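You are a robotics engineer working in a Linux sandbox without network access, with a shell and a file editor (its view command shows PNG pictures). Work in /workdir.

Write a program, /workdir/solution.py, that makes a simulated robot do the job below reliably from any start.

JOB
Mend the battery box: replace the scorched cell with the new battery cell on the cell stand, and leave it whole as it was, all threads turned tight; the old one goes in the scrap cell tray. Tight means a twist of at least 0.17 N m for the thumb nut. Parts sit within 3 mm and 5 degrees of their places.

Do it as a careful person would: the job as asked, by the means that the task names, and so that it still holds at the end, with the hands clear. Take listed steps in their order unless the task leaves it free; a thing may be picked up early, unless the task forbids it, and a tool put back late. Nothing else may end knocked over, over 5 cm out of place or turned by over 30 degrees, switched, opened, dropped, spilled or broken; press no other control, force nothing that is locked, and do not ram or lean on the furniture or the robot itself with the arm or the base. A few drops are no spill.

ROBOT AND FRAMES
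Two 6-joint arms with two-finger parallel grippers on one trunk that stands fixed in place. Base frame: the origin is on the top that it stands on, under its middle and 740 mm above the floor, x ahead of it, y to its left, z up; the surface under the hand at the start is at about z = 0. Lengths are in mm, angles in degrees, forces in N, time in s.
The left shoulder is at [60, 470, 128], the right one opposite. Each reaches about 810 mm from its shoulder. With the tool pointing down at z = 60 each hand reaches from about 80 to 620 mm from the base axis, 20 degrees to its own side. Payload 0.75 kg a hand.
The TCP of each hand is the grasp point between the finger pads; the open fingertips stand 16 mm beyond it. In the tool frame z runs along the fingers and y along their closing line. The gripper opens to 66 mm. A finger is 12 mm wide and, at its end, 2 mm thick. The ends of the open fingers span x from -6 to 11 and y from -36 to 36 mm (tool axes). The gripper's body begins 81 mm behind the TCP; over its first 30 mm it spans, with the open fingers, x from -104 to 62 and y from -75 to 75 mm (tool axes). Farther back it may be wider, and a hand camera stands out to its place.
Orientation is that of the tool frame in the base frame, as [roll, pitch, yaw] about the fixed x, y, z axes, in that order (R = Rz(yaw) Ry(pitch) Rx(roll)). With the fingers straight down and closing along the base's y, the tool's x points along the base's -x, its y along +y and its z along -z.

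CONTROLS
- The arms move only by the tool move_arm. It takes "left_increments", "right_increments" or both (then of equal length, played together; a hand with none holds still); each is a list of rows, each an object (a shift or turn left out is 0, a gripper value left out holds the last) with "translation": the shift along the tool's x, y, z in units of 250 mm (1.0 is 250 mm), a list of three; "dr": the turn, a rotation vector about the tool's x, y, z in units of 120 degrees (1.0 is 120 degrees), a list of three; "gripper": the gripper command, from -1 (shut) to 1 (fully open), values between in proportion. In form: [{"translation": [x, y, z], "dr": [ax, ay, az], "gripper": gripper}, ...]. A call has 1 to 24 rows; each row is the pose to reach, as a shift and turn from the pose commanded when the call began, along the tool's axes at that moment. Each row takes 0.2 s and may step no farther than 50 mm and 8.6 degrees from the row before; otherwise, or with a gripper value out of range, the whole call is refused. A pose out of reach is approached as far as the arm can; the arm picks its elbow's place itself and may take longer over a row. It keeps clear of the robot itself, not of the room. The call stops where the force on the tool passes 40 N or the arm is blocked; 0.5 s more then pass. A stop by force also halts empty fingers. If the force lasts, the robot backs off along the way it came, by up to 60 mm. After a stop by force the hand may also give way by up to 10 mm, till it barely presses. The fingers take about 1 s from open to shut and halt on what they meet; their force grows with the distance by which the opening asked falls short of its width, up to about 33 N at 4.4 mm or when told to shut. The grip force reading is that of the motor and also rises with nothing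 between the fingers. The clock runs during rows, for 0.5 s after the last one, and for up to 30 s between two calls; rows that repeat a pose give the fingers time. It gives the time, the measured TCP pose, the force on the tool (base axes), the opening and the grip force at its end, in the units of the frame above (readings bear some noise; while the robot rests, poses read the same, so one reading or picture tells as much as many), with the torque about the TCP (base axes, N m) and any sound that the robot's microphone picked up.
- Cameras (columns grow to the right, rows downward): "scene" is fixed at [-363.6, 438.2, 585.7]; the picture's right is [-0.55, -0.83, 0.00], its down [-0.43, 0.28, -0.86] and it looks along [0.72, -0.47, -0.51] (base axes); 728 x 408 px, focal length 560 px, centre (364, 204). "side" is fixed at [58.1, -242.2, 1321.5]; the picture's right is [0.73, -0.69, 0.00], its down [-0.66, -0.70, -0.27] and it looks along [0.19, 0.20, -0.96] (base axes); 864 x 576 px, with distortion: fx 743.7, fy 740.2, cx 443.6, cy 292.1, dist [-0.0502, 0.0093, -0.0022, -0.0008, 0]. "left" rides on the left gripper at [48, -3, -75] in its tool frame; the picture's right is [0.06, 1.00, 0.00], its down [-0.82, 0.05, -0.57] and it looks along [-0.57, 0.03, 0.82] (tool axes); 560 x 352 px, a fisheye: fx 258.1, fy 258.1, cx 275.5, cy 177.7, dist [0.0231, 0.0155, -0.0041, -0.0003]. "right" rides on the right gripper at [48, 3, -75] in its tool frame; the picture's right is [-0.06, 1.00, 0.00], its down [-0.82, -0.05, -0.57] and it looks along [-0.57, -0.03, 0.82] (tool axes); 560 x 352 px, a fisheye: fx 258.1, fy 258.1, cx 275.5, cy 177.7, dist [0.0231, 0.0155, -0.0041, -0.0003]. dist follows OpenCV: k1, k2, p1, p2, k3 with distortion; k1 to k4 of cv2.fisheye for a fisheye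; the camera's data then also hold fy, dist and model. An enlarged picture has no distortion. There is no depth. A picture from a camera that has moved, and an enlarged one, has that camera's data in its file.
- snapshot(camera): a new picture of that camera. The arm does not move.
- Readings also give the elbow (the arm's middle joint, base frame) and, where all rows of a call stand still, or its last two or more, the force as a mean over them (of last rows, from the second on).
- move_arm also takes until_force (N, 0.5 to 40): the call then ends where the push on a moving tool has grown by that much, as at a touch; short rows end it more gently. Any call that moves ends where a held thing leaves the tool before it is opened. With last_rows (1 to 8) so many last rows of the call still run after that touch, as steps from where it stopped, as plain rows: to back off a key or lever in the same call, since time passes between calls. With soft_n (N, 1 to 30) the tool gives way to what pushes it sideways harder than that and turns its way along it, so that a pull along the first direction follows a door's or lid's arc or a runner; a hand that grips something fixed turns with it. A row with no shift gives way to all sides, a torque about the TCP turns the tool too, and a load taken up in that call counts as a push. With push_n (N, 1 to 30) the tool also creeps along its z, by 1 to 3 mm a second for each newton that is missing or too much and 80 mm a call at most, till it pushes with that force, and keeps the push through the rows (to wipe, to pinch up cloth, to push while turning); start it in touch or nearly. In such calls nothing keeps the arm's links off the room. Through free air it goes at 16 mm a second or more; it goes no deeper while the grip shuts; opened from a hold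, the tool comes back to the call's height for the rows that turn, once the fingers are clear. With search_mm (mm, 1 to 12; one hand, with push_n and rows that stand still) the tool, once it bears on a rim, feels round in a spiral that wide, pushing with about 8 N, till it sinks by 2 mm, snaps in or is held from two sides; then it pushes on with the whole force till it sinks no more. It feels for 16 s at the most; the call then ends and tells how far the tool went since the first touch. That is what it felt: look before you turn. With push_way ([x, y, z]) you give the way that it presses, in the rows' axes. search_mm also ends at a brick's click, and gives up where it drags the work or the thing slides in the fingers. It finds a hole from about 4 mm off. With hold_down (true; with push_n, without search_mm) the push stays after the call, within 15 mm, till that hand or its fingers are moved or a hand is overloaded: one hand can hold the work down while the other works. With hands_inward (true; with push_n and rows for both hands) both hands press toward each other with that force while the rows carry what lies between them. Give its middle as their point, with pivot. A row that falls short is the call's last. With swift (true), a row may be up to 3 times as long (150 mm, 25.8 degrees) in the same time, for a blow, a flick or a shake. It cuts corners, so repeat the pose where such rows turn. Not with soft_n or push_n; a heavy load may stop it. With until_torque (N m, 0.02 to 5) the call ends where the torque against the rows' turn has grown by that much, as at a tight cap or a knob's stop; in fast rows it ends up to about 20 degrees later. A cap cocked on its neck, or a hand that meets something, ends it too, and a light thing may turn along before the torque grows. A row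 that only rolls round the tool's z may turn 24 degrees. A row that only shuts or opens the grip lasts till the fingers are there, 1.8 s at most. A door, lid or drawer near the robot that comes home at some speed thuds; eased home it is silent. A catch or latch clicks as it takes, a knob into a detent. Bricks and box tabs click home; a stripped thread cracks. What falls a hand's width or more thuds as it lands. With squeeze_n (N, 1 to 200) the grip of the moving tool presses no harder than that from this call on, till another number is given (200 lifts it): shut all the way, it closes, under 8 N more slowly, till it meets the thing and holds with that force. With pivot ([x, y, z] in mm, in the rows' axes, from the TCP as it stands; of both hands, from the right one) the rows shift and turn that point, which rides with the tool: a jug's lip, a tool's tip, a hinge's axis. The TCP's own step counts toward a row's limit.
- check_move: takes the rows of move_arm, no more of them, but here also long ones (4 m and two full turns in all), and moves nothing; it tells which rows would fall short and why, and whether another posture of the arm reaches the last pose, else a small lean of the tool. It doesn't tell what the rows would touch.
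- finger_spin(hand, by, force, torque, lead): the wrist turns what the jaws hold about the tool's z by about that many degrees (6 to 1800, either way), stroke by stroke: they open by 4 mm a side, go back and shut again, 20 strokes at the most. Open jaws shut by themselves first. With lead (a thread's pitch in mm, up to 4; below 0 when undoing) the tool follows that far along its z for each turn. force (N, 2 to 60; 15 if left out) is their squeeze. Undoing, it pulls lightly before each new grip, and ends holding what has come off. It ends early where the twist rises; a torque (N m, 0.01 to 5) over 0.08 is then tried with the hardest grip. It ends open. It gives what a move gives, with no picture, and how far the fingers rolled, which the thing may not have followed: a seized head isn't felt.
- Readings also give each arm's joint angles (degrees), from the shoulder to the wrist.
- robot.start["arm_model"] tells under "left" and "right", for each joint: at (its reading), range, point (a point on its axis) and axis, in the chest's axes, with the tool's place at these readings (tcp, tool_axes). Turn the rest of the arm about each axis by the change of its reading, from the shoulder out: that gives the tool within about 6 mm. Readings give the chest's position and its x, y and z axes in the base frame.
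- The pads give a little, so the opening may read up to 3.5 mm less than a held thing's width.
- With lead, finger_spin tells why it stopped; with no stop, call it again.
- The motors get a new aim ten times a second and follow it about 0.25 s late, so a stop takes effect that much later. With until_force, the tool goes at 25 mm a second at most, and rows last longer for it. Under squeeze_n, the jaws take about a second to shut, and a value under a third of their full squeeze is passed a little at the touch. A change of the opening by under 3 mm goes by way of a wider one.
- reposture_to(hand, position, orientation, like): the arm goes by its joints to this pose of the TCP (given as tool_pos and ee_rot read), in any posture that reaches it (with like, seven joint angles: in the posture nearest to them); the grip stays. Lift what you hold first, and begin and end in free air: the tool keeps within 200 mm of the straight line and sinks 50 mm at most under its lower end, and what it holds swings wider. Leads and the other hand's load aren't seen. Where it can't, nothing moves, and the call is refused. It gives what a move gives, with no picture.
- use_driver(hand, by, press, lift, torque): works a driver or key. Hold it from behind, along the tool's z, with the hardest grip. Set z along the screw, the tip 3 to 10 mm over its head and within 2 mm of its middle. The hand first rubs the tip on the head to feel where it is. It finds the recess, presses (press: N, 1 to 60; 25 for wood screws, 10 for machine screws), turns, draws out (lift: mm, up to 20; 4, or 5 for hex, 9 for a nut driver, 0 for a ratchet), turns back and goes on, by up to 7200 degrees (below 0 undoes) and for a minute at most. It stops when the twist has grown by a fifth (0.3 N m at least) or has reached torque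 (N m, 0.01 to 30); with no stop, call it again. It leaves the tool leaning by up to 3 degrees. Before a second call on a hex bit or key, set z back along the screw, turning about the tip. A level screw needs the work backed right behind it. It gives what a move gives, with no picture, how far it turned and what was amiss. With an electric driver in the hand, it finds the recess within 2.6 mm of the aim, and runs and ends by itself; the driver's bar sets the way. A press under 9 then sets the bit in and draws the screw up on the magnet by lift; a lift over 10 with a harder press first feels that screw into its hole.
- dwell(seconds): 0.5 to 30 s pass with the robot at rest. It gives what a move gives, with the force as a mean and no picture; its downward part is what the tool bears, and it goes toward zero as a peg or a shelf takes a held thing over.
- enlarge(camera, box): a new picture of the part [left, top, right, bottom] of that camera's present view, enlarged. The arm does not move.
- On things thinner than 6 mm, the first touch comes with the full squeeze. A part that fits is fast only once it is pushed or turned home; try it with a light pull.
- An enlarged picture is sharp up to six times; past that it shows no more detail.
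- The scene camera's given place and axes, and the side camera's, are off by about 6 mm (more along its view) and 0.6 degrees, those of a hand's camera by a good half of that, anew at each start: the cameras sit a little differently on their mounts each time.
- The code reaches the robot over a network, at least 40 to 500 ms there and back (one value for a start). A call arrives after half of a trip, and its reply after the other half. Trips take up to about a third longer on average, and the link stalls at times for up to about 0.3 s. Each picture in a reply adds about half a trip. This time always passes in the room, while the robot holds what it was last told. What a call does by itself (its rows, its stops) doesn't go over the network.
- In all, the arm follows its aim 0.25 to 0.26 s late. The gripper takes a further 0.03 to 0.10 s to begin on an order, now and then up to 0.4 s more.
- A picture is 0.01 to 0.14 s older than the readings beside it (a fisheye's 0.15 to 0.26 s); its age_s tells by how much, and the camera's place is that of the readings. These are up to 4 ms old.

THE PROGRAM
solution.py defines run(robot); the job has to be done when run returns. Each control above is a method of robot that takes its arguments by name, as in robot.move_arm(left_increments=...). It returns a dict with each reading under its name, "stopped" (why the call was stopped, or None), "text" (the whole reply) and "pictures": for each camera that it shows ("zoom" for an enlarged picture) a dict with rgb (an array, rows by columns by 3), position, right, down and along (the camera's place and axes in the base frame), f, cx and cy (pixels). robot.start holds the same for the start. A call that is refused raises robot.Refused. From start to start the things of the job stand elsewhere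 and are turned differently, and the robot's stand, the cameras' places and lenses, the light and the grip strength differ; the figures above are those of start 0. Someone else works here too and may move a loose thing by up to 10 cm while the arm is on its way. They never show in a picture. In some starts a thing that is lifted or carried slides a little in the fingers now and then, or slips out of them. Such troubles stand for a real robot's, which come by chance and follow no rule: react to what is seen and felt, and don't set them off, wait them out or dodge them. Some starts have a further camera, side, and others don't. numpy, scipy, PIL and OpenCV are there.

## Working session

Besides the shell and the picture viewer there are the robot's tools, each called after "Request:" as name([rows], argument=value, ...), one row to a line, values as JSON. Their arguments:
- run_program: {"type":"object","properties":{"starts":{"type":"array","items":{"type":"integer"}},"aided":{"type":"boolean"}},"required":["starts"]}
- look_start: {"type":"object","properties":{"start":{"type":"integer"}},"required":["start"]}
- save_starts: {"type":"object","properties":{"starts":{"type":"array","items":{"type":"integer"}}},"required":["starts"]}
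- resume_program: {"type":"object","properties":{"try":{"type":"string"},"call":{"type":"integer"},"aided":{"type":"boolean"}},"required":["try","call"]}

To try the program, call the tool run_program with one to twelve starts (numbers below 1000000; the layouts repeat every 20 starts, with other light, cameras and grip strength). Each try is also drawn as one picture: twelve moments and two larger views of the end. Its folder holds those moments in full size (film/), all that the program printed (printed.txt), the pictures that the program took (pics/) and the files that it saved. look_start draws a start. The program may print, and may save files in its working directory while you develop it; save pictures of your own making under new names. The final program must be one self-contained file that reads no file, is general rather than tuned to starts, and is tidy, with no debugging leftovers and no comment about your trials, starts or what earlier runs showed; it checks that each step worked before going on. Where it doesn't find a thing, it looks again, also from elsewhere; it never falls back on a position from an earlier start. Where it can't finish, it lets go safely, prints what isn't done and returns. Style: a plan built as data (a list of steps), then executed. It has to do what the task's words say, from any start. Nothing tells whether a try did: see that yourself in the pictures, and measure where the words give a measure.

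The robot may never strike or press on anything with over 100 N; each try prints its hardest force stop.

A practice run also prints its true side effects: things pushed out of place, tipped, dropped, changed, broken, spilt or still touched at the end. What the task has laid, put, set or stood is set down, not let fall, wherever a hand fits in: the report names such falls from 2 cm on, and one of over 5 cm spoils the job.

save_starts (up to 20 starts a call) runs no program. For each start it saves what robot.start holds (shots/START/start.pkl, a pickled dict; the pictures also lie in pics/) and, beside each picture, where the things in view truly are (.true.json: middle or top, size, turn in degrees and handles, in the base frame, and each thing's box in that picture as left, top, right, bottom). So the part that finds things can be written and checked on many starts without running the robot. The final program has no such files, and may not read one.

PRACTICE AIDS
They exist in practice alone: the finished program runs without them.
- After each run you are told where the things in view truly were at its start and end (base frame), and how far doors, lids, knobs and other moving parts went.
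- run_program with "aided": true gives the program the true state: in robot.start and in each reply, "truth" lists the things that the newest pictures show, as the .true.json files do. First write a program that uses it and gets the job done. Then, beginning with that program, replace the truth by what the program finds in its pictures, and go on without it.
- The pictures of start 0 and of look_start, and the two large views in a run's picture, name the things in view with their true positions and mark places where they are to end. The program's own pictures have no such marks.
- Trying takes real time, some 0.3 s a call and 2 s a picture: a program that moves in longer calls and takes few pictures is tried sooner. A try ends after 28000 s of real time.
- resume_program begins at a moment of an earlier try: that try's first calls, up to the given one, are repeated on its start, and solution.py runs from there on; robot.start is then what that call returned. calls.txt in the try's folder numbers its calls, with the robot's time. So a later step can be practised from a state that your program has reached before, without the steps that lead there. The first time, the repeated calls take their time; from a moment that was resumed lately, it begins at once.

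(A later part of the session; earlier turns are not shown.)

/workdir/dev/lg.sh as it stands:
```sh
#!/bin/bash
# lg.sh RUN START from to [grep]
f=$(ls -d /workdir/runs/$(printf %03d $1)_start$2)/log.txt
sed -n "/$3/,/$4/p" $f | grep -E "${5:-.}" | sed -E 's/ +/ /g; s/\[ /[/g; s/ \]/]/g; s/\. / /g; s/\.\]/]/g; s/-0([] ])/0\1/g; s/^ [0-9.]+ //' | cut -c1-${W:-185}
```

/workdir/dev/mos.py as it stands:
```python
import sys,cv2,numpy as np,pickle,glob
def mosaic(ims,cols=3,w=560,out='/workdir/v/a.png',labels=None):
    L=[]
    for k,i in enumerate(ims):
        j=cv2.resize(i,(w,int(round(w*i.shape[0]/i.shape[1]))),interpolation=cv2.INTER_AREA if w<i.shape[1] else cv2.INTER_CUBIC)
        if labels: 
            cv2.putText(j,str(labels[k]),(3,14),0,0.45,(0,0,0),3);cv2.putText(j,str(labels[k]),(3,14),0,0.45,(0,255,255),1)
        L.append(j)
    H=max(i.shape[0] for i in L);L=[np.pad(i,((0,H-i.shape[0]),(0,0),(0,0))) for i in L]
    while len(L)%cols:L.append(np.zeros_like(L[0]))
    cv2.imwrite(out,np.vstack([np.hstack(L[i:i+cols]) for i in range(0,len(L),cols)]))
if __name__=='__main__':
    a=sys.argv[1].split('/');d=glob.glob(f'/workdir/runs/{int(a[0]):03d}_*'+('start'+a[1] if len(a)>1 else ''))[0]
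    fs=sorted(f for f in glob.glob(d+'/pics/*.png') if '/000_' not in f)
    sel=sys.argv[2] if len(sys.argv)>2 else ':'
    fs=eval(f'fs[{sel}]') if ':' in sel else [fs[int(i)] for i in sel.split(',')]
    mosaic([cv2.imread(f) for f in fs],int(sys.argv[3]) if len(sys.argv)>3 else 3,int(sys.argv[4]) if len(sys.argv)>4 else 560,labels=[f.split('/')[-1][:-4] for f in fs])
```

Request:
run_program(starts=[0,1,3,4,7,9,12,14,16,18,19,22], aided=true)

```text
start 0: the program ran to its end; ended at 1113 s after 728 calls; force stops 0; side effects: none; picture: runs/020_start0/film.png
truly, at the start (base frame, mm): battery cell middle [142.0, -82.0, 33.0], turned 170.0 degrees; battery hood middle [310.0, -40.0, 63.0], turned -90.0 degrees; thumb nut middle [310.0, 26.0, 109.0], turned -90.0 degrees; thumb nut middle [310.0, -106.0, 109.0], turned -90.0 degrees; scrap cell tray top [290.0, 290.0, 3.0], turned -90.0 degrees; cell carrier middle [310.0, -40.0, 60.0], turned -90.0 degrees; cell stand middle [250.0, -280.0, 9.0], turned -90.0 degrees; battery box leaflet middle [546.0, -71.0, 133.0], turned -71.0 degrees; scrap cell tray middle [290.0, 290.0, 15.0], turned -90.0 degrees; steel weight middle [35.0, 160.0, 10.0], turned -92.0 degrees
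truly, at the end (base frame, mm): battery cell middle [311.0, 6.0, 45.0], turned -90.0 degrees; battery cell middle [311.0, -17.0, 45.0], turned -90.0 degrees; battery cell middle [311.0, -40.0, 45.0], turned -90.0 degrees; battery cell middle [311.0, -63.0, 45.0], turned -170.0 degrees; battery cell middle [311.0, -86.0, 45.0], turned -90.0 degrees; cell spacer middle [261.0, -422.0, 6.0], turned -120.0 degrees; contact bar middle [332.0, -250.0, 4.0], turned 90.0 degrees; protection board middle [39.0, -241.0, 5.0], turned -120.0 degrees; battery hood middle [161.0, -290.0, 39.0], turned -60.0 degrees; thumb nut middle [321.0, 129.0, 8.0], turned 154.0 degrees; thumb nut middle [233.0, -188.0, 8.0], turned 143.0 degrees; scorched cell middle [290.0, 289.0, 37.0], turned -110.0 degrees; scrap cell tray top [290.0, 290.0, 3.0], turned -90.0 degrees; scrap cell tray middle [290.0, 290.0, 15.0], turned -90.0 degrees; cell stand middle [250.0, -280.0, 9.0], turned -90.0 degrees
put in the new cell: the new cell does not sit in its place
put in the new cell: the new cell does not sit in its place
put in the new cell: the new cell does not sit in its place
put in the new cell: the new cell does not sit in its place
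put in the new cell: the new cell does not sit in its place
Not done: put in the new cell; put back the spacer; put back the contact bar; put back the board; put back the hood; put on the right thumb nut; tighten the right thumb nut; put on the left thumb nut; tighten the left thumb nut
t 1112.5 calls 728 pics 128

start 1: the program ran to its end; ended at 982 s after 724 calls; force stops 0; side effects: none; picture: runs/020_start1/film.png
truly, at the start (base frame, mm): battery cell middle [180.0, -132.0, 33.0], turned -143.0 degrees; battery hood middle [260.0, -40.0, 63.0], turned -90.0 degrees; thumb nut middle [260.0, 26.0, 109.0], turned -90.0 degrees; thumb nut middle [260.0, -106.0, 109.0], turned -90.0 degrees; scrap cell tray top [240.0, 290.0, 3.0], turned -90.0 degrees; battery box leaflet middle [496.0, 84.0, 133.0], turned -86.0 degrees; cell carrier middle [260.0, -40.0, 60.0], turned -90.0 degrees; scrap cell tray middle [240.0, 290.0, 15.0], turned -90.0 degrees; cell stand middle [200.0, -280.0, 9.0], turned -90.0 degrees; steel weight middle [-15.0, 160.0, 10.0], turned -92.0 degrees
truly, at the end (base frame, mm): battery cell middle [260.0, 6.0, 45.0], turned -90.0 degrees; battery cell middle [260.0, -17.0, 45.0], turned -90.0 degrees; battery cell middle [260.0, -40.0, 45.0], turned -90.0 degrees; battery cell middle [260.0, -63.0, 45.0], turned -123.0 degrees; battery cell middle [260.0, -86.0, 45.0], turned -90.0 degrees; cell spacer middle [281.0, -436.0, 6.0], turned -119.0 degrees; contact bar middle [351.0, -184.0, 4.0], turned -89.0 degrees; protection board middle [260.0, -337.0, 5.0], turned -119.0 degrees; battery hood middle [58.0, -266.0, 39.0], turned -149.0 degrees; thumb nut middle [257.0, 153.0, 8.0], turned 56.0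 degrees; thumb nut middle [270.0, -205.0, 8.0], turned 112.0 degrees; scorched cell middle [239.0, 290.0, 37.0], turned -107.0 degrees; scrap cell tray top [240.0, 290.0, 3.0], turned -90.0 degrees; scrap cell tray middle [240.0, 290.0, 15.0], turned -90.0 degrees; cell stand middle [200.0, -280.0, 9.0], turned -90.0 degrees
put in the new cell: the new cell does not sit in its place
put in the new cell: the new cell does not sit in its place
put in the new cell: the new cell does not sit in its place
put in the new cell: the new cell does not sit in its place
put in the new cell: the new cell does not sit in its place
Not done: put in the new cell; put back the spacer; put back the contact bar; put back the board; put back the hood; put on the right thumb nut; tighten the right thumb nut; put on the left thumb nut; tighten the left thumb nut
t 981.5 calls 724 pics 127

start 3: the program ran to its end; ended at 1193 s after 857 calls; force stops 0; side effects: none; picture: runs/020_start3/film.png
truly, at the start (base frame, mm): battery cell middle [268.0, -173.0, 33.0], turned 84.0 degrees; battery hood middle [210.0, -40.0, 63.0], turned -90.0 degrees; thumb nut middle [210.0, 26.0, 109.0], turned -90.0 degrees; thumb nut middle [210.0, -106.0, 109.0], turned -90.0 degrees; scrap cell tray top [190.0, 290.0, 3.0], turned -90.0 degrees; battery box leaflet middle [447.0, 42.0, 133.0], turned -73.0 degrees; cell carrier middle [210.0, -40.0, 60.0], turned -90.0 degrees; scrap cell tray middle [190.0, 290.0, 15.0], turned -90.0 degrees; cell stand middle [150.0, -280.0, 9.0], turned -90.0 degrees; steel weight middle [-65.0, 160.0, 10.0], turned -92.0 degrees
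truly, at the end (base frame, mm): battery cell middle [211.0, 6.0, 45.0], turned -90.0 degrees; battery cell middle [211.0, -17.0, 45.0], turned -90.0 degrees; battery cell middle [211.0, -40.0, 45.0], turned -90.0 degrees; battery cell middle [210.0, -63.0, 45.0], turned 123.0 degrees; battery cell middle [211.0, -86.0, 45.0], turned -90.0 degrees; cell spacer middle [211.0, -39.0, 74.0], turned -90.0 degrees; contact bar middle [210.0, -41.0, 84.0], turned -90.0 degrees; protection board middle [223.0, -333.0, 5.0], turned -90.0 degrees; battery hood middle [62.0, -244.0, 39.0], turned -90.0 degrees; thumb nut middle [160.0, 154.0, 8.0], turned -137.0 degrees; thumb nut middle [143.0, -190.0, 8.0], turned -111.0 degrees; scorched cell middle [190.0, 290.0, 37.0], turned -110.0 degrees; scrap cell tray top [190.0, 290.0, 3.0], turned -90.0 degrees; scrap cell tray middle [190.0, 290.0, 15.0], turned -90.0 degrees; cell stand middle [150.0, -280.0, 9.0], turned -90.0 degrees
put in the new cell: the new cell does not sit in its place
put back the contact bar: the bar does not sit in its place
put back the contact bar: the bar does not sit in its place
put back the contact bar: the bar does not sit in its place
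put back the contact bar: the bar does not sit in its place
put back the contact bar: the bar jams
Not done: put back the contact bar; put back the board; put back the hood; put on the right thumb nut; tighten the right thumb nut; put on the left thumb nut; tighten the left thumb nut
t 1193.0 calls 857 pics 143

start 4: the program ran to its end; ended at 1262 s after 763 calls; force stops 0; side effects: none; picture: runs/020_start4/film.png
truly, at the start (base frame, mm): battery cell middle [227.0, -236.0, 33.0], turned -121.0 degrees; battery hood middle [160.0, -90.0, 63.0], turned -90.0 degrees; thumb nut middle [160.0, -24.0, 109.0], turned -90.0 degrees; thumb nut middle [160.0, -156.0, 109.0], turned -90.0 degrees; scrap cell tray top [140.0, 240.0, 3.0], turned -90.0 degrees; battery box leaflet middle [382.0, -170.0, 133.0], turned -91.0 degrees; cell stand middle [100.0, -330.0, 9.0], turned -90.0 degrees; cell carrier middle [160.0, -90.0, 60.0], turned -90.0 degrees
truly, at the end (base frame, mm): battery cell middle [159.0, -44.0, 45.0], turned -90.0 degrees; battery cell middle [159.0, -67.0, 45.0], turned -90.0 degrees; battery cell middle [159.0, -90.0, 45.0], turned -90.0 degrees; battery cell middle [159.0, -113.0, 45.0], turned -80.0 degrees; battery cell middle [159.0, -136.0, 45.0], turned -90.0 degrees; cell spacer middle [267.0, -583.0, 6.0], turned -59.0 degrees; protection board middle [277.0, -464.0, 5.0], turned -60.0 degrees; battery hood middle [-24.0, -248.0, 39.0], turned -90.0 degrees; thumb nut middle [66.0, -188.0, 8.0], turned 96.0 degrees; thumb nut middle [46.0, -249.0, 8.0], turned 14.0 degrees; scorched cell middle [140.0, 239.0, 37.0], turned 110.0 degrees; scrap cell tray top [140.0, 240.0, 3.0], turned -90.0 degrees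; cell stand middle [100.0, -330.0, 9.0], turned -90.0 degrees; battery box leaflet middle [382.0, -170.0, 133.0], turned -91.0 degrees; scrap cell tray middle [140.0, 240.0, 15.0], turned -90.0 degrees
put in the new cell: the new cell does not sit in its place
put in the new cell: the new cell does not sit in its place
put in the new cell: the new cell does not sit in its place
put in the new cell: the new cell does not sit in its place
put in the new cell: the new cell does not sit in its place
Not done: put in the new cell; put back the spacer; put back the contact bar; put back the board; put back the hood; put on the right thumb nut; tighten the right thumb nut; put on the left thumb nut; tighten the left thumb nut
t 1261.8 calls 763 pics 129

start 7: the program ran to its end; ended at 1193 s after 742 calls; force stops 0; side effects: none; picture: runs/020_start7/film.png
truly, at the start (base frame, mm): battery cell middle [53.0, -131.0, 33.0], turned 78.0 degrees; battery hood middle [160.0, -90.0, 63.0], turned -90.0 degrees; thumb nut middle [160.0, -24.0, 109.0], turned -90.0 degrees; thumb nut middle [160.0, -156.0, 109.0], turned -90.0 degrees; scrap cell tray top [140.0, 240.0, 3.0], turned -90.0 degrees; battery box leaflet middle [360.0, -179.0, 133.0], turned -74.0 degrees; cell stand middle [100.0, -330.0, 9.0], turned -90.0 degrees; cell carrier middle [160.0, -90.0, 60.0], turned -90.0 degrees; scrap cell tray middle [140.0, 240.0, 15.0], turned -90.0 degrees; fan yoke middle [305.0, 845.0, 56.0], turned -90.0 degrees
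truly, at the end (base frame, mm): battery cell middle [160.0, -44.0, 45.0], turned -90.0 degrees; battery cell middle [160.0, -67.0, 45.0], turned -90.0 degrees; battery cell middle [160.0, -90.0, 45.0], turned -90.0 degrees; battery cell middle [160.0, -113.0, 45.0], turned 79.0 degrees; battery cell middle [160.0, -137.0, 45.0], turned -90.0 degrees; cell spacer middle [263.0, -580.0, 6.0], turned -60.0 degrees; contact bar middle [-126.0, -153.0, 4.0], turned 90.0 degrees; protection board middle [272.0, -451.0, 5.0], turned -60.0 degrees; battery hood middle [-59.0, -262.0, 39.0], turned -90.0 degrees; thumb nut middle [203.0, -259.0, 8.0], turned -5.0 degrees; thumb nut middle [42.0, -243.0, 8.0], turned -110.0 degrees; scorched cell middle [139.0, 243.0, 37.0], turned -65.0 degrees; scrap cell tray top [140.0, 240.0, 3.0], turned -90.0 degrees; battery box leaflet middle [360.0, -179.0, 133.0], turned -74.0 degrees; cell stand middle [100.0, -330.0, 9.0], turned -90.0 degrees; scrap cell tray middle [140.0, 240.0, 15.0], turned -90.0 degrees
put in the new cell: the new cell does not sit in its place
put in the new cell: the new cell does not sit in its place
put in the new cell: the new cell does not sit in its place
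put in the new cell: the new cell does not sit in its place
put in the new cell: the new cell does not sit in its place
Not done: put in the new cell; put back the spacer; put back the contact bar; put back the board; put back the hood; put on the right thumb nut; tighten the right thumb nut; put on the left thumb nut; tighten the left thumb nut
t 1192.7 calls 742 pics 128

start 9: the program ran to its end; ended at 1141 s after 822 calls; force stops 0; side effects: none; picture: runs/020_start9/film.png
truly, at the start (base frame, mm): battery cell middle [335.0, -53.0, 33.0], turned 150.0 degrees; battery hood middle [210.0, -90.0, 63.0], turned -90.0 degrees; thumb nut middle [210.0, -24.0, 109.0], turned -90.0 degrees; thumb nut middle [210.0, -156.0, 109.0], turned -90.0 degrees; scrap cell tray top [190.0, 240.0, 3.0], turned -90.0 degrees; cell stand middle [150.0, -330.0, 9.0], turned -90.0 degrees; cell carrier middle [210.0, -90.0, 60.0], turned -90.0 degrees; battery box leaflet middle [506.0, -58.0, 133.0], turned -96.0 degrees; scrap cell tray middle [190.0, 240.0, 15.0], turned -90.0 degrees; fan yoke middle [355.0, 845.0, 56.0], turned -90.0 degrees
truly, at the end (base frame, mm): battery cell middle [210.0, -44.0, 45.0], turned -90.0 degrees; battery cell middle [210.0, -67.0, 45.0], turned -90.0 degrees; battery cell middle [210.0, -90.0, 45.0], turned -90.0 degrees; battery cell middle [209.0, -113.0, 45.0], turned -169.0 degrees; battery cell middle [210.0, -136.0, 45.0], turned -90.0 degrees; cell spacer middle [210.0, -90.0, 74.0], turned -90.0 degrees; contact bar middle [209.0, -90.0, 84.0], turned -90.0 degrees; protection board middle [46.0, -227.0, 5.0], turned -89.0 degrees; battery hood middle [248.0, -316.0, 39.0], turned -90.0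 degrees; thumb nut middle [107.0, -185.0, 8.0], turned 95.0 degrees; thumb nut middle [127.0, -247.0, 8.0], turned 12.0 degrees; scorched cell middle [190.0, 239.0, 37.0], turned -150.0 degrees; scrap cell tray top [190.0, 240.0, 3.0], turned -90.0 degrees; cell stand middle [150.0, -330.0, 9.0], turned -90.0 degrees; scrap cell tray middle [190.0, 240.0, 15.0], turned -90.0 degrees
put back the contact bar: the bar does not sit in its place
put back the contact bar: the bar jams
put back the contact bar: the bar does not sit in its place
put back the contact bar: the bar does not sit in its place
put back the contact bar: the bar does not sit in its place
Not done: put back the contact bar; put back the board; put back the hood; put on the right thumb nut; tighten the right thumb nut; put on the left thumb nut; tighten the left thumb nut
t 1140.9 calls 822 pics 139

start 12: the program ran to its end; ended at 842 s after 608 calls; force stops 0; side effects: bb cell on the floor; picture: runs/020_start12/film.png
truly, at the start (base frame, mm): battery cell middle [339.0, -268.0, 33.0], turned -19.0 degrees; battery hood middle [310.0, -90.0, 63.0], turned -90.0 degrees; thumb nut middle [310.0, -24.0, 109.0], turned -90.0 degrees; thumb nut middle [310.0, -156.0, 109.0], turned -90.0 degrees; scrap cell tray top [290.0, 240.0, 3.0], turned -90.0 degrees; cell carrier middle [310.0, -90.0, 60.0], turned -90.0 degrees; cell stand middle [250.0, -330.0, 9.0], turned -90.0 degrees; battery box leaflet middle [541.0, -213.0, 133.0], turned -72.0 degrees; scrap cell tray middle [290.0, 240.0, 15.0], turned -90.0 degrees; steel weight middle [35.0, 110.0, 10.0], turned -92.0 degrees
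truly, at the end (base frame, mm): battery cell middle [314.0, -40.0, 46.0], turned -90.0 degrees; battery cell middle [318.0, -59.0, 47.0], turned -99.0 degrees; battery cell middle [156.0, -134.0, 9.0], turned 38.0 degrees; battery cell middle [-469.0, -139.0, -731.0], turned -40.0 degrees; battery cell middle [310.0, -136.0, 45.0], turned -90.0 degrees; cell spacer middle [-50.0, -204.0, 6.0], turned -91.0 degrees; contact bar middle [281.0, -425.0, 4.0], turned -120.0 degrees; protection board middle [22.0, -243.0, 5.0], turned -90.0 degrees; battery hood middle [141.0, -243.0, 39.0], turned -90.0 degrees; thumb nut middle [213.0, -182.0, 8.0], turned 91.0 degrees; thumb nut middle [232.0, -244.0, 8.0], turned -114.0 degrees; scorched cell middle [290.0, 239.0, 37.0], turned -171.0 degrees; scrap cell tray top [290.0, 240.0, 3.0], turned -90.0 degrees; cell stand middle [250.0, -330.0, 9.0], turned -90.0 degrees; scrap cell tray middle [290.0, 240.0, 15.0], turned -90.0 degrees; battery box leaflet middle [541.0, -213.0, 133.0], turned -72.0 degrees
put in the new cell: the new cell is not seen where it should be
put in the new cell: the new cell is not seen where it should be
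put in the new cell: the new cell is not seen where it should be
put in the new cell: the new cell is not seen where it should be
put in the new cell: the new cell is not seen where it should be
Not done: put in the new cell; put back the spacer; put back the contact bar; put back the board; put back the hood; put on the right thumb nut; tighten the right thumb nut; put on the left thumb nut; tighten the left thumb nut
t 841.9 calls 608 pics 108

start 14: the program ran to its end; ended at 456 s after 262 calls; force stops 0; side effects: none; picture: runs/020_start14/film.png
truly, at the start (base frame, mm): battery cell middle [289.0, -27.0, 33.0], turned -6.0 degrees; battery hood middle [160.0, -40.0, 63.0], turned -90.0 degrees; thumb nut middle [160.0, 26.0, 109.0], turned -90.0 degrees; thumb nut middle [160.0, -106.0, 109.0], turned -90.0 degrees; scrap cell tray top [140.0, 290.0, 3.0], turned -90.0 degrees; battery box leaflet middle [449.0, -86.0, 133.0], turned -90.0 degrees; cell carrier middle [160.0, -40.0, 60.0], turned -90.0 degrees; scrap cell tray middle [140.0, 290.0, 15.0], turned -90.0 degrees; cell stand middle [100.0, -280.0, 9.0], turned -90.0 degrees
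truly, at the end (base frame, mm): battery cell middle [289.0, -27.0, 33.0], turned -6.0 degrees; contact bar middle [160.0, -40.0, 84.0], turned -90.0 degrees; battery hood middle [160.0, -41.0, 63.0], turned -90.0 degrees; thumb nut middle [188.0, 156.0, 8.0], turned -93.0 degrees; thumb nut middle [165.0, -206.0, 8.0], turned -121.0 degrees; scrap cell tray top [140.0, 290.0, 3.0], turned -90.0 degrees; scrap cell tray middle [140.0, 290.0, 15.0], turned -90.0 degrees; cell stand middle [100.0, -280.0, 9.0], turned -90.0 degrees
take off the hood: the hood has left the right hand
take off the hood: the hood has left the right hand
take off the hood: the hood has left the right hand
take off the hood: the hood has left the right hand
take off the hood: the hood has left the right hand
set down what is held: the hood has left the right hand
set down what is held: the hood has left the right hand
set down what is held: the hood has left the right hand
set down what is held: the hood has left the right hand
set down what is held: the hood has left the right hand
take the hands clear: the hood has left the right hand
take the hands clear: the hood has left the right hand
take the hands clear: the hood has left the right hand
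take the hands clear: the hood has left the right hand
take the hands clear: the hood has left the right hand
Not done: take off the hood; take off the board; take off the contact bar; take off the spacer; tell which cell is scorched; put the scorched cell in the scrap tray; put in the new cell; put back the spacer; put back the contact bar; put back the board; put back the hood; put on the right thumb nut; tighten the right thumb nut; put on the left thumb nut; tighten the left thumb nut
t 456.3 calls 262 pics 53

start 16: the program ran to its end; ended at 1498 s after 918 calls; force stops 0; side effects: none; picture: runs/020_start16/film.png
truly, at the start (base frame, mm): battery cell middle [57.0, -166.0, 33.0], turned 122.0 degrees; battery hood middle [210.0, -90.0, 63.0], turned -90.0 degrees; thumb nut middle [210.0, -24.0, 109.0], turned -90.0 degrees; thumb nut middle [210.0, -156.0, 109.0], turned -90.0 degrees; scrap cell tray top [190.0, 240.0, 3.0], turned -90.0 degrees; battery box leaflet middle [430.0, -155.0, 133.0], turned -107.0 degrees; cell carrier middle [210.0, -90.0, 60.0], turned -90.0 degrees; cell stand middle [150.0, -330.0, 9.0], turned -90.0 degrees; scrap cell tray middle [190.0, 240.0, 15.0], turned -90.0 degrees; steel weight middle [-65.0, 110.0, 10.0], turned -92.0 degrees
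truly, at the end (base frame, mm): battery cell middle [211.0, -113.0, 45.0], turned 124.0 degrees; battery hood middle [210.0, -90.0, 63.0], turned -90.0 degrees; thumb nut middle [129.0, -234.0, 8.0], turned 14.0 degrees; thumb nut middle [210.0, -156.0, 115.0], turned -27.0 degrees; scorched cell middle [191.0, 239.0, 37.0], turned -130.0 degrees; scrap cell tray top [190.0, 240.0, 3.0], turned -90.0 degrees; cell stand middle [150.0, -330.0, 9.0], turned -90.0 degrees; scrap cell tray middle [190.0, 240.0, 15.0], turned -90.0 degrees; battery box leaflet middle [430.0, -155.0, 133.0], turned -107.0 degrees
put on the right thumb nut: the right nut does not sit in its place
put on the right thumb nut: stopped in row 5 (right hand): the held thing left the tool; the commanded pose is now the measured one
put on the right thumb nut: the right nut does not sit in its place
put on the right thumb nut: stopped in row 6 (right hand): the held thing left the tool; the commanded pose is now the measured one
put on the right thumb nut: the right nut does not sit in its place
Not done: put on the right thumb nut; tighten the right thumb nut; put on the left thumb nut; tighten the left thumb nut
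t 1497.6 calls 918 pics 156

start 18: the program ran to its end; ended at 967 s after 678 calls; force stops 0; side effects: none; picture: runs/020_start18/film.png
truly, at the start (base frame, mm): battery cell middle [180.0, -148.0, 33.0], turned 8.0 degrees; battery hood middle [210.0, 10.0, 63.0], turned -90.0 degrees; thumb nut middle [210.0, 76.0, 109.0], turned -90.0 degrees; thumb nut middle [210.0, -56.0, 109.0], turned -90.0 degrees; scrap cell tray top [309.0, 50.0, 3.0], turned -94.0 degrees; battery box leaflet middle [501.0, 65.0, 133.0], turned -85.0 degrees; scrap cell tray middle [309.0, 50.0, 15.0], turned -94.0 degrees; cell carrier middle [210.0, 10.0, 60.0], turned -90.0 degrees; cell stand middle [150.0, -230.0, 9.0], turned -90.0 degrees
truly, at the end (base frame, mm): battery cell middle [209.0, 56.0, 45.0], turned -90.0 degrees; battery cell middle [210.0, 33.0, 45.0], turned -90.0 degrees; battery cell middle [210.0, 10.0, 45.0], turned -90.0 degrees; battery cell middle [210.0, -13.0, 45.0], turned 29.0 degrees; battery cell middle [210.0, -36.0, 45.0], turned -90.0 degrees; cell spacer middle [277.0, 267.0, 6.0], turned -90.0 degrees; contact bar middle [15.0, 206.0, 4.0], turned -60.0 degrees; protection board middle [205.0, 338.0, 5.0], turned -90.0 degrees; battery hood middle [115.0, 236.0, 39.0], turned -90.0 degrees; thumb nut middle [216.0, 177.0, 8.0], turned 156.0 degrees; thumb nut middle [300.0, -131.0, 8.0], turned -26.0 degrees; scorched cell middle [309.0, 50.0, 37.0], turned -54.0 degrees; scrap cell tray top [309.0, 50.0, 3.0], turned -94.0 degrees; cell stand middle [150.0, -230.0, 9.0], turned -90.0 degrees
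put in the new cell: the new cell does not sit in its place
put in the new cell: the new cell does not sit in its place
put in the new cell: the new cell does not sit in its place
put in the new cell: the new cell does not sit in its place
put in the new cell: the new cell does not sit in its place
Not done: put in the new cell; put back the spacer; put back the contact bar; put back the board; put back the hood; put on the right thumb nut; tighten the right thumb nut; put on the left thumb nut; tighten the left thumb nut
t 967.3 calls 678 pics 120

start 19: the program ran to its end; ended at 1748 s after 1178 calls; force stops 0; side effects: none; picture: runs/020_start19/film.png
truly, at the start (base frame, mm): battery cell middle [180.0, -323.0, 33.0], turned 27.0 degrees; battery hood middle [310.0, -90.0, 63.0], turned -90.0 degrees; thumb nut middle [310.0, -24.0, 109.0], turned -90.0 degrees; thumb nut middle [310.0, -156.0, 109.0], turned -90.0 degrees; scrap cell tray top [290.0, 240.0, 3.0], turned -90.0 degrees; cell carrier middle [310.0, -90.0, 60.0], turned -90.0 degrees; cell stand middle [250.0, -330.0, 9.0], turned -90.0 degrees; scrap cell tray middle [290.0, 240.0, 15.0], turned -90.0 degrees; battery box leaflet middle [590.0, 22.0, 133.0], turned -82.0 degrees; steel weight middle [35.0, 110.0, 10.0], turned -92.0 degrees
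truly, at the end (base frame, mm): battery cell middle [311.0, -112.0, 45.0], turned 65.0 degrees; battery hood middle [310.0, -90.0, 63.0], turned -89.0 degrees; thumb nut middle [310.0, -24.0, 115.0], turned 23.0 degrees; thumb nut middle [310.0, -156.0, 109.0], turned -16.0 degrees; scorched cell middle [291.0, 239.0, 37.0], turned -110.0 degrees; scrap cell tray top [290.0, 240.0, 3.0], turned -90.0 degrees; cell stand middle [250.0, -330.0, 9.0], turned -90.0 degrees; scrap cell tray middle [290.0, 240.0, 15.0], turned -90.0 degrees
put in the new cell: the new cell does not sit in its place
put in the new cell: the new cell does not sit in its place
put in the new cell: the new cell does not sit in its place
put on the left thumb nut: the left nut does not sit in its place
put on the left thumb nut: stopped in row 11 (right hand): the held thing left the tool; the commanded pose is now the measured one
put on the left thumb nut: stopped in row 12 (right hand): the held thing left the tool; the commanded pose is now the measured one
put on the left thumb nut: the left nut does not sit in its place
put on the left thumb nut: stopped in row 12 (right hand): the held thing left the tool; the commanded pose is now the measured one
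Not done: put on the left thumb nut; tighten the left thumb nut
t 1748.2 calls 1178 pics 196

start 22: the program ran to its end; ended at 1229 s after 771 calls; force stops 0; side effects: none; picture: runs/020_start22/film.png
truly, at the start (base frame, mm): battery cell middle [178.0, -207.0, 33.0], turned -66.0 degrees; battery hood middle [310.0, 10.0, 63.0], turned -90.0 degrees; thumb nut middle [310.0, 76.0, 109.0], turned -90.0 degrees; thumb nut middle [310.0, -56.0, 109.0], turned -90.0 degrees; scrap cell tray top [290.0, 340.0, 3.0], turned -90.0 degrees; battery box leaflet middle [499.0, -124.0, 133.0], turned -84.0 degrees; cell carrier middle [310.0, 10.0, 60.0], turned -90.0 degrees; scrap cell tray middle [290.0, 340.0, 15.0], turned -90.0 degrees; cell stand middle [250.0, -230.0, 9.0], turned -90.0 degrees; steel weight middle [35.0, 210.0, 10.0], turned -92.0 degrees
truly, at the end (base frame, mm): battery cell middle [310.0, 57.0, 45.0], turned -90.0 degrees; battery cell middle [310.0, 34.0, 45.0], turned -90.0 degrees; battery cell middle [310.0, 11.0, 45.0], turned -90.0 degrees; battery cell middle [310.0, -12.0, 45.0], turned -47.0 degrees; battery cell middle [310.0, -35.0, 45.0], turned -90.0 degrees; cell spacer middle [270.0, 561.0, 6.0], turned 0.0 degrees; contact bar middle [430.0, 374.0, 4.0], turned -90.0 degrees; protection board middle [99.0, 113.0, 5.0], turned -90.0 degrees; battery hood middle [169.0, 234.0, 39.0], turned -90.0 degrees; thumb nut middle [239.0, 164.0, 8.0], turned -112.0 degrees; thumb nut middle [240.0, -145.0, 8.0], turned -108.0 degrees; scorched cell middle [288.0, 339.0, 37.0], turned -90.0 degrees; scrap cell tray top [290.0, 340.0, 3.0], turned -90.0 degrees; scrap cell tray middle [290.0,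 340.0, 15.0], turned -90.0 degrees; cell stand middle [250.0, -230.0, 9.0], turned -90.0 degrees
put in the new cell: the new cell does not sit in its place
put in the new cell: the new cell does not sit in its place
put in the new cell: the new cell does not sit in its place
put in the new cell: the new cell does not sit in its place
put in the new cell: the new cell does not sit in its place
Not done: put in the new cell; put back the spacer; put back the contact bar; put back the board; put back the hood; put on the right thumb nut; tighten the right thumb nut; put on the left thumb nut; tighten the left thumb nut
t 1228.5 calls 771 pics 131
```

```bash
cd /workdir/dev; for s in 0 1 4 7 18 22; do echo "-- $s"; W=200 ./lg.sh 20 $s 'put in the new' 'zzz' 'new cell (box|hand)|carrier box' | sed -n 3,6p; done; echo; W=200 ./lg.sh 20 3 'put back the contact' 'zzz' 'bar (box|hand)|carrier box|TROU' | sed -n 3,8p;  W=200 ./lg.sh 20 16 'put on the right' 'zzz' 'nut (box|hand)|carrier box|TROU' | sed -n 3,8p
```

```text
-- 0
c497 p90 r carrier box ok 0.91/0.91 n294 [-0.2 -0.4 0.2 0 0.1 0] at [319.1 -39.4 0.2] tilt 0.2 TRUE [310 -40 60] tilt 0 yaw -90.0 d [0.3 -0.7 -4.3]
c502 p91 r new cell hand ok 0.79/0.77 n195 [0.1 -0.1 -0.4 -0.3 -0.1 0] at [318.3 -63.7 37.2] tilt 0.7 in [4.1 0.4 66.1] TRUE [310 -64 68] tilt 1 yaw -170.0 d [-0.5 -0.8 1.7]
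c511 p92 r new cell hand ok 0.78/0.77 n134 [-0.1 0 0.8 0.2 0 0] at [319.4 -62.1 14.8] tilt 0.4 in [4.1 0.4 65.3] TRUE [311 -63 44] tilt 0 yaw -170.0 d [-0.5 -0.7 3.3]
c516 p93 r new cell box ok 0.68/0.93 n222 [0.2 -0.5 3.2 0.2 -0.1 0] at [319.4 -62.8 15.4] tilt 0.1 TRUE [311 -63 45] tilt 0 yaw -170.0 d [-0.4 -1.3 2.9]
-- 1
c517 p91 r carrier box ok 0.90/0.91 n205 [0 0.3 -0.3 0.1 0 0] at [251.4 -33.6 -0.2] tilt 0.2 TRUE [260 -41 60] tilt 0 yaw -90.0 d [0.2 0.5 -4.7]
c522 p92 r new cell hand ok 0.84/0.84 n190 [-0.1 -0.2 0.6 -0.1 0.1 0] at [251.7 -56.6 39.8] tilt 0.2 in [3 -0.1 66] TRUE [261 -63 70] tilt 0 yaw -122.0 d [-0.6 -0.4 2.3]
c530 p93 r new cell hand ok 0.81/0.81 n126 [0 0 0 0 0 0] at [251.8 -56.3 14.4] tilt 0.1 in [3 -0.1 66] TRUE [261 -62 44] tilt 0 yaw -123.0 d [-0.6 -1.2 2.9]
c535 p94 r new cell box ok 0.81/0.94 n208 [0.4 0 3 0.1 0 0] at [251.7 -56.6 14.8] tilt 0.2 TRUE [261 -63 45] tilt 0 yaw -123.0 d [-0.6 -0.5 2.3]
-- 4
c551 p93 r carrier box ok 0.89/0.89 n308 [-0.1 0.2 -0.3 -0.1 0.1 0] at [155.4 -84.6 -0.2] tilt 0.1 TRUE [159 -91 60] tilt 0 yaw -90.0 d [0.4 0.6 -4.7]
c556 p94 r new cell hand ok 0.81/0.81 n204 [0 -0.1 -1 -0.5 0.1 0] at [156.3 -106.8 38] tilt 0.4 in [4.6 -0.3 67.7] TRUE [160 -112 70] tilt 0 yaw -81.0 d [0.3 -0.5 0.5]
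c565 p95 r new cell hand ok 0.80/0.80 n136 [0 -0.4 -0.5 -0.6 0 0] at [156.3 -107.6 12] tilt 0.6 in [5 -0.3 68.2] TRUE [160 -113 44] tilt 0 yaw -81.0 d [0.2 -0.2 0.5]
c570 p96 r new cell box ok 0.76/0.92 n213 [0.7 -0.6 3.1 0.1 0.1 0] at [156.2 -108.2 14.9] tilt 0.2 TRUE [160 -113 45] tilt 0 yaw -81.0 d [0.2 -1.1 2.4]
-- 7
c528 p92 r carrier box ok 0.87/0.92 n199 [0 -1.3 -0.2 0 -0.1 0] at [157.3 -88.7 -0.1] tilt 0.2 TRUE [160 -91 60] tilt 0 yaw -90.0 d [-0.2 -0.6 -4.6]
c533 p93 r new cell hand ok 0.82/0.79 n193 [0 -0.5 -1.2 -0.9 0 0] at [156.4 -112.1 37.9] tilt 1.2 in [3.7 0.3 67] TRUE [159 -114 70] tilt 1 yaw 79.0 d [0 -0.5 0.4]
c542 p94 r new cell hand ok 0.79/0.79 n126 [0 -0.5 -0.3 -0.6 0 0] at [157.2 -110.8 12.1] tilt 0.4 in [4.2 0.3 67.3] TRUE [160 -113 44] tilt 0 yaw 79.0 d [-0.2 -0.6 0.6]
c547 p95 r new cell box ok 0.80/0.94 n211 [-0.3 1.3 2.6 0.4 0.1 0] at [157.2 -110.4 14.6] tilt 0.3 TRUE [160 -113 45] tilt 0 yaw 79.0 d [-0.2 -0.6 2.1]
-- 18
c467 p84 r carrier box ok 0.92/0.93 n304 [0 0.4 -0.2 0.1 0.1 0.2] at [222.5 4.2 0] tilt 0.1 TRUE [210 10 60] tilt 0 yaw -90.0 d [-0.2 0.7 -4.5]
c472 p85 r new cell hand ok 0.84/0.77 n189 [-0.1 -0.2 1 0.2 0.1 0] at [221.4 -18.7 39.9] tilt 0.5 in [3.6 -0.2 66.6] TRUE [209 -12 70] tilt 0 yaw 29.0 d [-0.1 -0.3 2.4]
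c480 p86 r new cell hand ok 0.82/0.81 n140 [-0.1 -0.1 -0.1 -0.1 0 0] at [222.7 -18.4 14.5] tilt 0.1 in [3.7 -0.1 66.6] TRUE [210 -11 44] tilt 1 yaw 29.0 d [0 -0.9 3]
c485 p87 r new cell box ok 0.79/0.95 n204 [0.2 -0.3 2.7 0.4 0 0] at [222.8 -19.1 14.7] tilt 0.4 TRUE [210 -12 45] tilt 0 yaw 29.0 d [0.1 -0.7 2.2]
-- 22
c549 p94 r carrier box ok 0.89/0.88 n217 [-0.1 0.5 -0.6 0.1 0.1 0.1] at [309.8 17.8 -0.4] tilt 0.1 TRUE [310 10 60] tilt 0 yaw -90.0 d [-0.4 0 -4.9]
c554 p95 r new cell hand ok 0.74/0.77 n199 [0 -0.3 -0.6 -0.5 0.1 0] at [310 -4.5 40.2] tilt 0.3 in [3.7 0 67.2] TRUE [310 -11 72] tilt 0 yaw -46.0 d [-0.3 -1 0.7]
c563 p96 r new cell hand ok 0.84/0.81 n131 [0 -0.2 1.3 0.1 0 0] at [310.6 -4.8 14] tilt 0.5 in [3.9 0 66] TRUE [310 -12 44] tilt 0 yaw -47.0 d [0.3 -0.8 2.5]
c568 p97 r new cell box ok 0.81/0.93 n207 [-0.1 -1 3.1 0.2 0.2 0] at [309.8 -6.2 14.6] tilt 0.3 TRUE [309 -13 45] tilt 0 yaw -47.0 d [0.6 -1 2.1]

c644 p113 r carrier box ok 0.75/0.77 n65 [0.2 0.3 -0.2 0 0 0] at [208.9 -26.6 -0.1] tilt 0.1 TRUE [210 -40 60] tilt 0 yaw -90.0 d [0.3 0.1 -4.6]
c649 p114 r bar hand ok 0.97/0.97 n481 [-0.1 0.1 0.5 -0.5 0.3 -0.1] at [210 -26.1 125.7] tilt 0.3 in [3 -0.1 20.3] TRUE [211 -40 131] tilt 1 yaw -90.0 d [0.5 0.8 -1.3]
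c662 p115 r bar hand ok 0.81/0.88 n468 [0 0.4 -1.5 0.4 0 0] at [209.4 -25.7 77.6] tilt 0.6 in [2.5 -0.2 21.7] TRUE [211 -40 84] tilt 1 yaw -90.0 d [-0.1 1.1 -2.4]
c667 p116 r bar box ok 0.69/0.89 n494 [-0.1 2 -4.2 1.2 0.4 -0.5] at [208.8 -24.8 75.8] tilt 1.3 TRUE [210 -40 84] tilt 0 yaw -90.0 d [0.3 2 -4.2]
c672 p117 r bar box ok 0.89/0.89 n467 [0.1 -1.4 0.5 0.7 -0.2 0] at [208.9 -26.1 76.2] tilt 2.0 TRUE [210 -40 84] tilt 0 yaw -90.0 d [0.4 0.7 -3.8]
c683 p118 r bar box ok 0.88/0.90 n500 [0 0.1 0.6 -0.2 -0.2 -0.1] at [209 -26 76.6] tilt 1.7 TRUE [210 -40 84] tilt 0 yaw -90.0 d [0.4 0.8 -3.4]
1208.7 c747 p130 r carrier box ok 0.67/0.72 n79 [0.1 -0.1 -0.7 0 0.1 0.1] at [212.1 -95.5 -0.4] tilt 1.3 TRUE [210 -90 60] tilt 0 yaw -90.0 d [-0.3 -1.5 -4.9]
1215.0 c752 p131 r right nut hand ok 0.76/0.75 n147 [0 0.1 -0.2 0.1 0 0] at [211.2 -158.6 126.7] tilt 1.0 in [4.3 -0.1 21.1] TRUE [209 -156 136] tilt 1 yaw -109.0 d [0.1 0.3 -1.7]
1223.9 c760 p132 r right nut hand ok 0.86/0.88 n146 [0 0.1 0 1 0.3 0] at [211.5 -158.2 105.5] tilt 0.4 in [4.2 0 21] TRUE [210 -156 114] tilt 0 yaw -109.0 d [-0.6 0.6 -0.9]
1230.5 c765 p133 r right nut box ok 0.68/0.88 n223 [0.8 1.2 -3.1 1.5 0.6 0] at [211.4 -158 105] tilt 0.3 TRUE [210 -156 115] tilt 0 yaw -109.0 d [-0.7 0.7 -2.4]
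1234.3 c768 p134 r right nut box ok 0.90/0.89 n210 [0 0.3 0.1 0 -0.1 0] at [211.3 -157.7 105.1] tilt 0.2 TRUE [210 -156 115] tilt 0 yaw -109.0 d [-0.7 1 -2.3]
1247.8 c778 p135 r right nut box ok 0.83/0.82 n224 [0.1 -0.2 0.6 0 0.1 0] at [211.4 -157.9 105.4] tilt 0.3 TRUE [210 -156 115] tilt 0 yaw -109.0 d [-0.6 0.9 -2]
```

```bash
cd /workdir/dev && ./lg.sh 20 12 'put in the new' 'TROUBLE' | cut -c1-175 | head -60; echo; ./lg.sh 20 14 'take off the hood' 'TROUBLE' | tail -12
```

```text
c498 == put in the new cell cpu 37
c499 mv l [269.2 451.7 312] h-5 err [-2.8 2 1] F-5.1 o37.9 top 312 
c499 > straddle right new cell
c500 mv r [341.9 -281.5 111] h50 err [3.1 -2.5 -0.4] F0.0 o37.9 top 286 
c502 p89 r new cell table ok 0.83/0.85 n376 [0.5 2.5 1.8 0.5 0.1 -0.1] at [355.4 -266.2 0.1] tilt 0.1 TRUE [339 -268 33] tilt 0 yaw -19.0 d [-1.1 -1.9 -0.4]
c503 mv r [357.7 -263.6 101.1] h50 err [-0.9 0.3 -1.1] F-1.7 o37.9 
c504 mv r [357.7 -263.6 81.1] h50 err [0.9 1.4 1.8] F3.2 o37.9 
c505 mv r [357.7 -263.6 75.1] h50 err [0.2 0.2 0.1] F3.0 o37.9 
c506 mv r [357.7 -263.6 70.6] h50 err [-0.1 -0.7 0.8] F3.4 o37.9 
c513 p90 r new cell table ok 0.79/0.79 n375 [0.1 2 0.5 0.2 0 0] at [356.2 -265.3 0.1] tilt 0.1 TRUE [339 -268 33] tilt 0 yaw -19.0 d [-0.4 -1.1 -0.4]
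c514 mv r [358.4 -262.8 87.1] h50 err [-0.7 0.3 -0.1] F-5.5 o37.9 
c515 mv r [358.4 -262.8 81.1] h50 err [0.6 -0.2 -0.2] F2.8 o37.9 
c516 mv r [358.4 -262.8 75.1] h50 err [1.4 0.5 -0.6] F3.1 o37.9 
c517 mv r [358.4 -262.8 70.6] h50 err [1.1 0.5 -0.7] F3.6 o37.9 
c522 p91 r new cell table ok 0.78/0.81 n373 [0 0.6 0.6 0.1 0 0] at [356.2 -265.2 0.1] tilt 0.2 TRUE [339 -268 33] tilt 0 yaw -19.0 d [-0.4 -1 -0.4]
c522 > take_hold right new cell
c524 mv r [359.2 -263 86.7] h50 err [-1.6 -1.1 0.9] F-5.6 o16.8 
c526 p92 r new cell hand ok 0.78/0.78 n276 [-0.5 -0.1 0.7 0.2 0.7 0] at [354.6 -266.4 22.1] tilt 0.8 in [3.8 0.4 65.9] TRUE [338 -270 54] tilt 1 yaw -19.0 d [-0.7 -0.5 0.6]
c526 > insert right new cell
c526 > sight_rods right new cell
c527 mv r [327.1 -105.9 195.9] h91 err [1.2 -0.2 -1.2] F-5.4 o16.8 top 196 
c529 p93 r new cell hand ok 0.66/0.68 n276 [-0.1 -0.2 0.2 0 0.1 0] at [328.7 -110.9 129.2] tilt 0.6 in [4 0.6 65.7] TRUE [311 -113 160] tilt 1 yaw 21.0 d [0 -1.3 1.7]
c531 p94 r nest fixed ok 1.00/1.00 n289 [0.1 -0.1 -0.2 0 0 0] at [327.6 -86.3 0] tilt 0.0 
c531 p94 r carrier box ok 0.86/0.88 n290 [0.2 0.4 -0.5 0.2 0.1 -0.1] at [327.2 -86.6 -0.2] tilt 0.2 TRUE [310 -91 60] tilt 0 yaw -90.0 d [-0.2 0.5 -4.7]
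c532 mv r [327.4 -105.7 195.7] h90 err [0.1 1.8 0.8] F3.0 o16.8 
c533 mv r [327.4 -105.7 110.5] h90 err [-0.1 -0.6 1.2] F2.6 o16.8 
c534 mv r [327.4 -105.7 104.5] h90 err [-0.3 1.1 -0.8] F1.5 o16.8 
c536 p95 r nest fixed ok 0.99/0.99 n263 [0.2 0.1 0 0 0 0] at [327.6 -86.3 0] tilt 0.0 
c536 p95 r new cell hand ok 0.83/0.82 n176 [0.1 -0.3 0.7 -0.1 0 0] at [326.9 -109.1 38.5] tilt 0.3 in [4.3 0.5 65.1] TRUE [309 -112 68] tilt 1 yaw 21.0 d [0.5 -0.8 3]
c537 mv r [327.3 -105.4 98.8] h90 err [0.1 0.1 -0.4] F3.3 o16.8 
c538 mv r [327.3 -105.4 94.8] h90 err [0.2 0.3 -0.1] F2.5 o16.8 
c539 mv r [327.3 -105.4 91.3] h90 err [0.2 1.1 0.3] F0.9 o16.8 
c539 > press right
c540 mv r [327.3 -105.4 87.3] h90 err [-0.3 -0.8 -0.3] F3.2 o16.8 T
c541 mv r [327.3 -105.4 82.3] h90 err [-0.1 -0.5 -0.8] F2.9 o16.8 T
c542 mv r [327.3 -105.4 77.3] h90 err [0 -0.4 2.5] F10.0 o16.8 T
c544 p96 r nest fixed ok 0.99/0.99 n242 [0.1 -0.1 -0.3 0 0 0] at [327.6 -86.3 0] tilt 0.0 
c544 p96 r new cell hand ok 0.82/0.83 n116 [0 0.1 -0.2 0 0 0] at [327.3 -109.9 14.7] tilt 0.2 in [4.2 0.4 65.2] TRUE [310 -113 44] tilt 1 yaw 21.0 d [-0.2 -0.7 3.2]
c545 mv r [327.3 -105.4 94.8] h90 err [-0.4 -2.1 -1.8] F-4.9 o16.8 T
c546 mv r [327.4 -105.5 109.9] h90 err [-2.5 -1.2 -2.4] F-6.2 o16.8 
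c547 mv r [327.4 -105.5 103.9] h90 err [0.7 -0.2 0] F2.3 o16.8 
c549 p97 r nest fixed ok 0.99/0.99 n272 [0.1 0 -0.1 0 0 0] at [327.6 -86.3 0] tilt 0.0 
c549 p97 r new cell hand ok 0.81/0.88 n230 [0 -12.5 -24.2 9.5 -0.4 0.1] at [328 -122.1 14.3] tilt 9.7 in [16.7 0.6 89.4] TRUE [310 -137 45] tilt 0 yaw -90.0 d [0.4 5.7 1.4]
c550 mv r [327.8 -78.5 119.2] h90 err [4.6 -3.4 -1] F-1.6 o16.8 
c551 mv r [327.8 -78.5 115.2] h90 err [3.2 -1.3 0] F2.1 o16.8 
c552 mv r [327.8 -78.5 111.7] h90 err [2.3 -0.3 2.7] F3.0 o16.8 
c552 > press right
c553 mv r [327.8 -78.5 107.7] h90 err [1 -0.3 2] F5.9 o16.8 T
c554 mv r [327.8 -78.5 102.7] h90 err [0.1 -0.8 1.4] F4.5 o16.8 T
c555 mv r [327.8 -78.5 97.7] h90 err [0.1 -1.5 1.1] F5.3 o16.8 T
c556 mv r [327.8 -78.5 95.2] h90 err [0.9 -1.3 -0.1] F1.6 o16.8 T
c557 mv r [327.8 -78.5 92.2] h90 err [0.9 -1 0.1] F3.5 o16.8 T
c558 mv r [327.8 -78.5 89.2] h90 err [1.4 -1.2 1.6] F6.5 o16.8 T
c560 p98 r nest fixed ok 0.99/0.99 n240 [0.6 0.2 0.3 0.1 -0.1 0] at [327.6 -86.3 0] tilt 0.0 
c560 p98 r new cell hand FAIL 0.29/0.50 n196 [-0.7 -12.6 4.5 8 0.3 -0.1] at [328.5 -110.5 4.8] tilt 0.3 in [16.7 0.6 89.4] TRUE [311 -96 57] tilt 19 yaw 18.0 d [-0.1 -18.4 -19
c562 p99 r nest fixed ok 0.98/0.98 n192 [0 0 0.1 0 0 0] at [327.6 -86.3 0] tilt 0.0 
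c562 p99 r new cell hand ok 0.25/0.87 n153 [-0.6 -14.8 10.2 5.1 -0.4 -0.2] at [328 -125.2 14.9] tilt 5.4 in [33 1.1 81.9] TRUE [309 -136 45] tilt 0 yaw -90.0 d [1.2 4.1 2.2]
c563 mv r [327.8 -78.5 115.2] h90 err [-6.2 2.4 -2.6] F-6.0 o16.8 T
c564 mv r [328.6 -55.9 115.7] h91 err [-1.4 -1 -1.2] F-3.4 o16.8 
c565 mv r [328.6 -55.9 109.7] h91 err [-0.3 0.9 0.1] F-0.6 o16.8 

c235 mv r [154.1 -32.1 137.6] h90 err [1.3 0.6 -1.4] F-3.2 o60.5 
c236 mv r [154.1 -32.1 114.5] h90 err [1.4 1.6 1.4] F3.2 o60.5 
c237 mv r [154.1 -32.1 108.5] h90 err [-0.4 0.7 0.1] F3.0 o60.5 
c238 mv r [154.1 -32.1 104] h90 err [-0.8 0 0] F3.0 o60.5 
c244 p52 r nest fixed FAIL 0.00/0.00 n0 [0 0 0 0 0 0] at [153.8 -35.7 0] tilt 0.0 
c244 p52 r hood box ok 0.91/0.99 n174 [-1 -0.2 -1.1 0.4 0.7 -0.1] at [153.2 -35.9 23.4] tilt 0.8 TRUE [160 -40 63] tilt 0 yaw -90.0 d [-0.1 -0.5 -1]
c244 > take_hold right hood
c246 mv r [153.3 -31.9 105] h90 err [-0.3 -1.3 -1.7] F-5.4 o39.2 T
c247 mv r [153.3 -31.9 112] h90 err [-0.3 -1.3 -2.1] F-6.0 o39.2 T
c248 !! move_arm stopped in row 4 (right hand): the held thing left the tool; the commanded pose is now the measured one []
c248 mv r [153.3 -31.9 119] h90 err [0.6 0 4] F-1.0 o0.0 T
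c248 TROUBLE the hood has left the right hand
```

```bash
cd /workdir/dev && W=200 ./lg.sh 20 3 'put back the contact' 'zzz' ' p11[3-7] '; cat > ms.py <<'EOF'
# ms.py cols w run/start:idx ... [raw]
import sys,pickle,glob,cv2,numpy as np
from mos import mosaic
ims=[];lab=[];C={}
for a in sys.argv[3:]:
    if a=='raw': continue
    rs,idx=a.split(':');r,s=rs.split('/')
    L=C.setdefault(rs,pickle.load(open(glob.glob(f'/workdir/runs/{int(r):03d}_*start{s}')[0]+'/pics.pkl','rb')))
    for i in map(int,idx.split(',')):
        e=L[i];im=cv2.imdecode(e['jpg'],1);k=int(sys.argv[2])/im.shape[1];im=cv2.resize(im,None,fx=k,fy=k,interpolation=cv2.INTER_CUBIC if k>1 else cv2.INTER_AREA)
        if 'raw' not in sys.argv:
            for uv,c in zip(e['fits'],[(0,0,255),(255,0,255),(0,255,255),(255,255,0)]*4):
                uv=np.round((uv.astype(float)+.5)*k-.5).astype(int);im[uv[:,1],uv[:,0]]=c;im[uv[:,1]+1,uv[:,0]]=c
        ims.append(im[:int(sys.argv[2])]);lab.append(f"{s}:{i}{e['tag']}")
mosaic(ims,int(sys.argv[1]),int(sys.argv[2]),labels=lab)
EOF
python3 ms.py 3 600 20/3:115,116 20/16:133 20/4:96 20/0:92 20/12:97
```

```text
c644 p113 r nest fixed ok 0.95/0.95 n55 [-0.4 -0.1 -0.3 0 0.1 0] at [208.6 -26.9 0] tilt 0.0 
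c644 p113 r carrier box ok 0.75/0.77 n65 [0.2 0.3 -0.2 0 0 0] at [208.9 -26.6 -0.1] tilt 0.1 TRUE [210 -40 60] tilt 0 yaw -90.0 d [0.3 0.1 -4.6]
c649 p114 r nest fixed ok 0.98/0.98 n106 [0.5 0.1 0.4 0 -0.1 0] at [208.6 -26.9 0] tilt 0.0 
c649 p114 r bar hand ok 0.97/0.97 n481 [-0.1 0.1 0.5 -0.5 0.3 -0.1] at [210 -26.1 125.7] tilt 0.3 in [3 -0.1 20.3] TRUE [211 -40 131] tilt 1 yaw -90.0 d [0.5 0.8 -1.3]
c662 p115 r nest fixed ok 0.99/0.99 n110 [0 -0.7 -0.7 -0.1 0 0] at [208.6 -26.9 0] tilt 0.0 
c662 p115 r bar hand ok 0.81/0.88 n468 [0 0.4 -1.5 0.4 0 0] at [209.4 -25.7 77.6] tilt 0.6 in [2.5 -0.2 21.7] TRUE [211 -40 84] tilt 1 yaw -90.0 d [-0.1 1.1 -2.4]
c667 p116 r nest fixed ok 0.91/0.91 n388 [0.1 -0.1 0.5 0 0 0.1] at [208.6 -26.9 0] tilt 0.0 
c667 p116 r bar box ok 0.69/0.89 n494 [-0.1 2 -4.2 1.2 0.4 -0.5] at [208.8 -24.8 75.8] tilt 1.3 TRUE [210 -40 84] tilt 0 yaw -90.0 d [0.3 2 -4.2]
c672 p117 r nest fixed ok 0.88/0.88 n373 [0.2 -0.4 0 0 0 0] at [208.6 -26.9 0] tilt 0.0 
c672 p117 r bar box ok 0.89/0.89 n467 [0.1 -1.4 0.5 0.7 -0.2 0] at [208.9 -26.1 76.2] tilt 2.0 TRUE [210 -40 84] tilt 0 yaw -90.0 d [0.4 0.7 -3.8]
```

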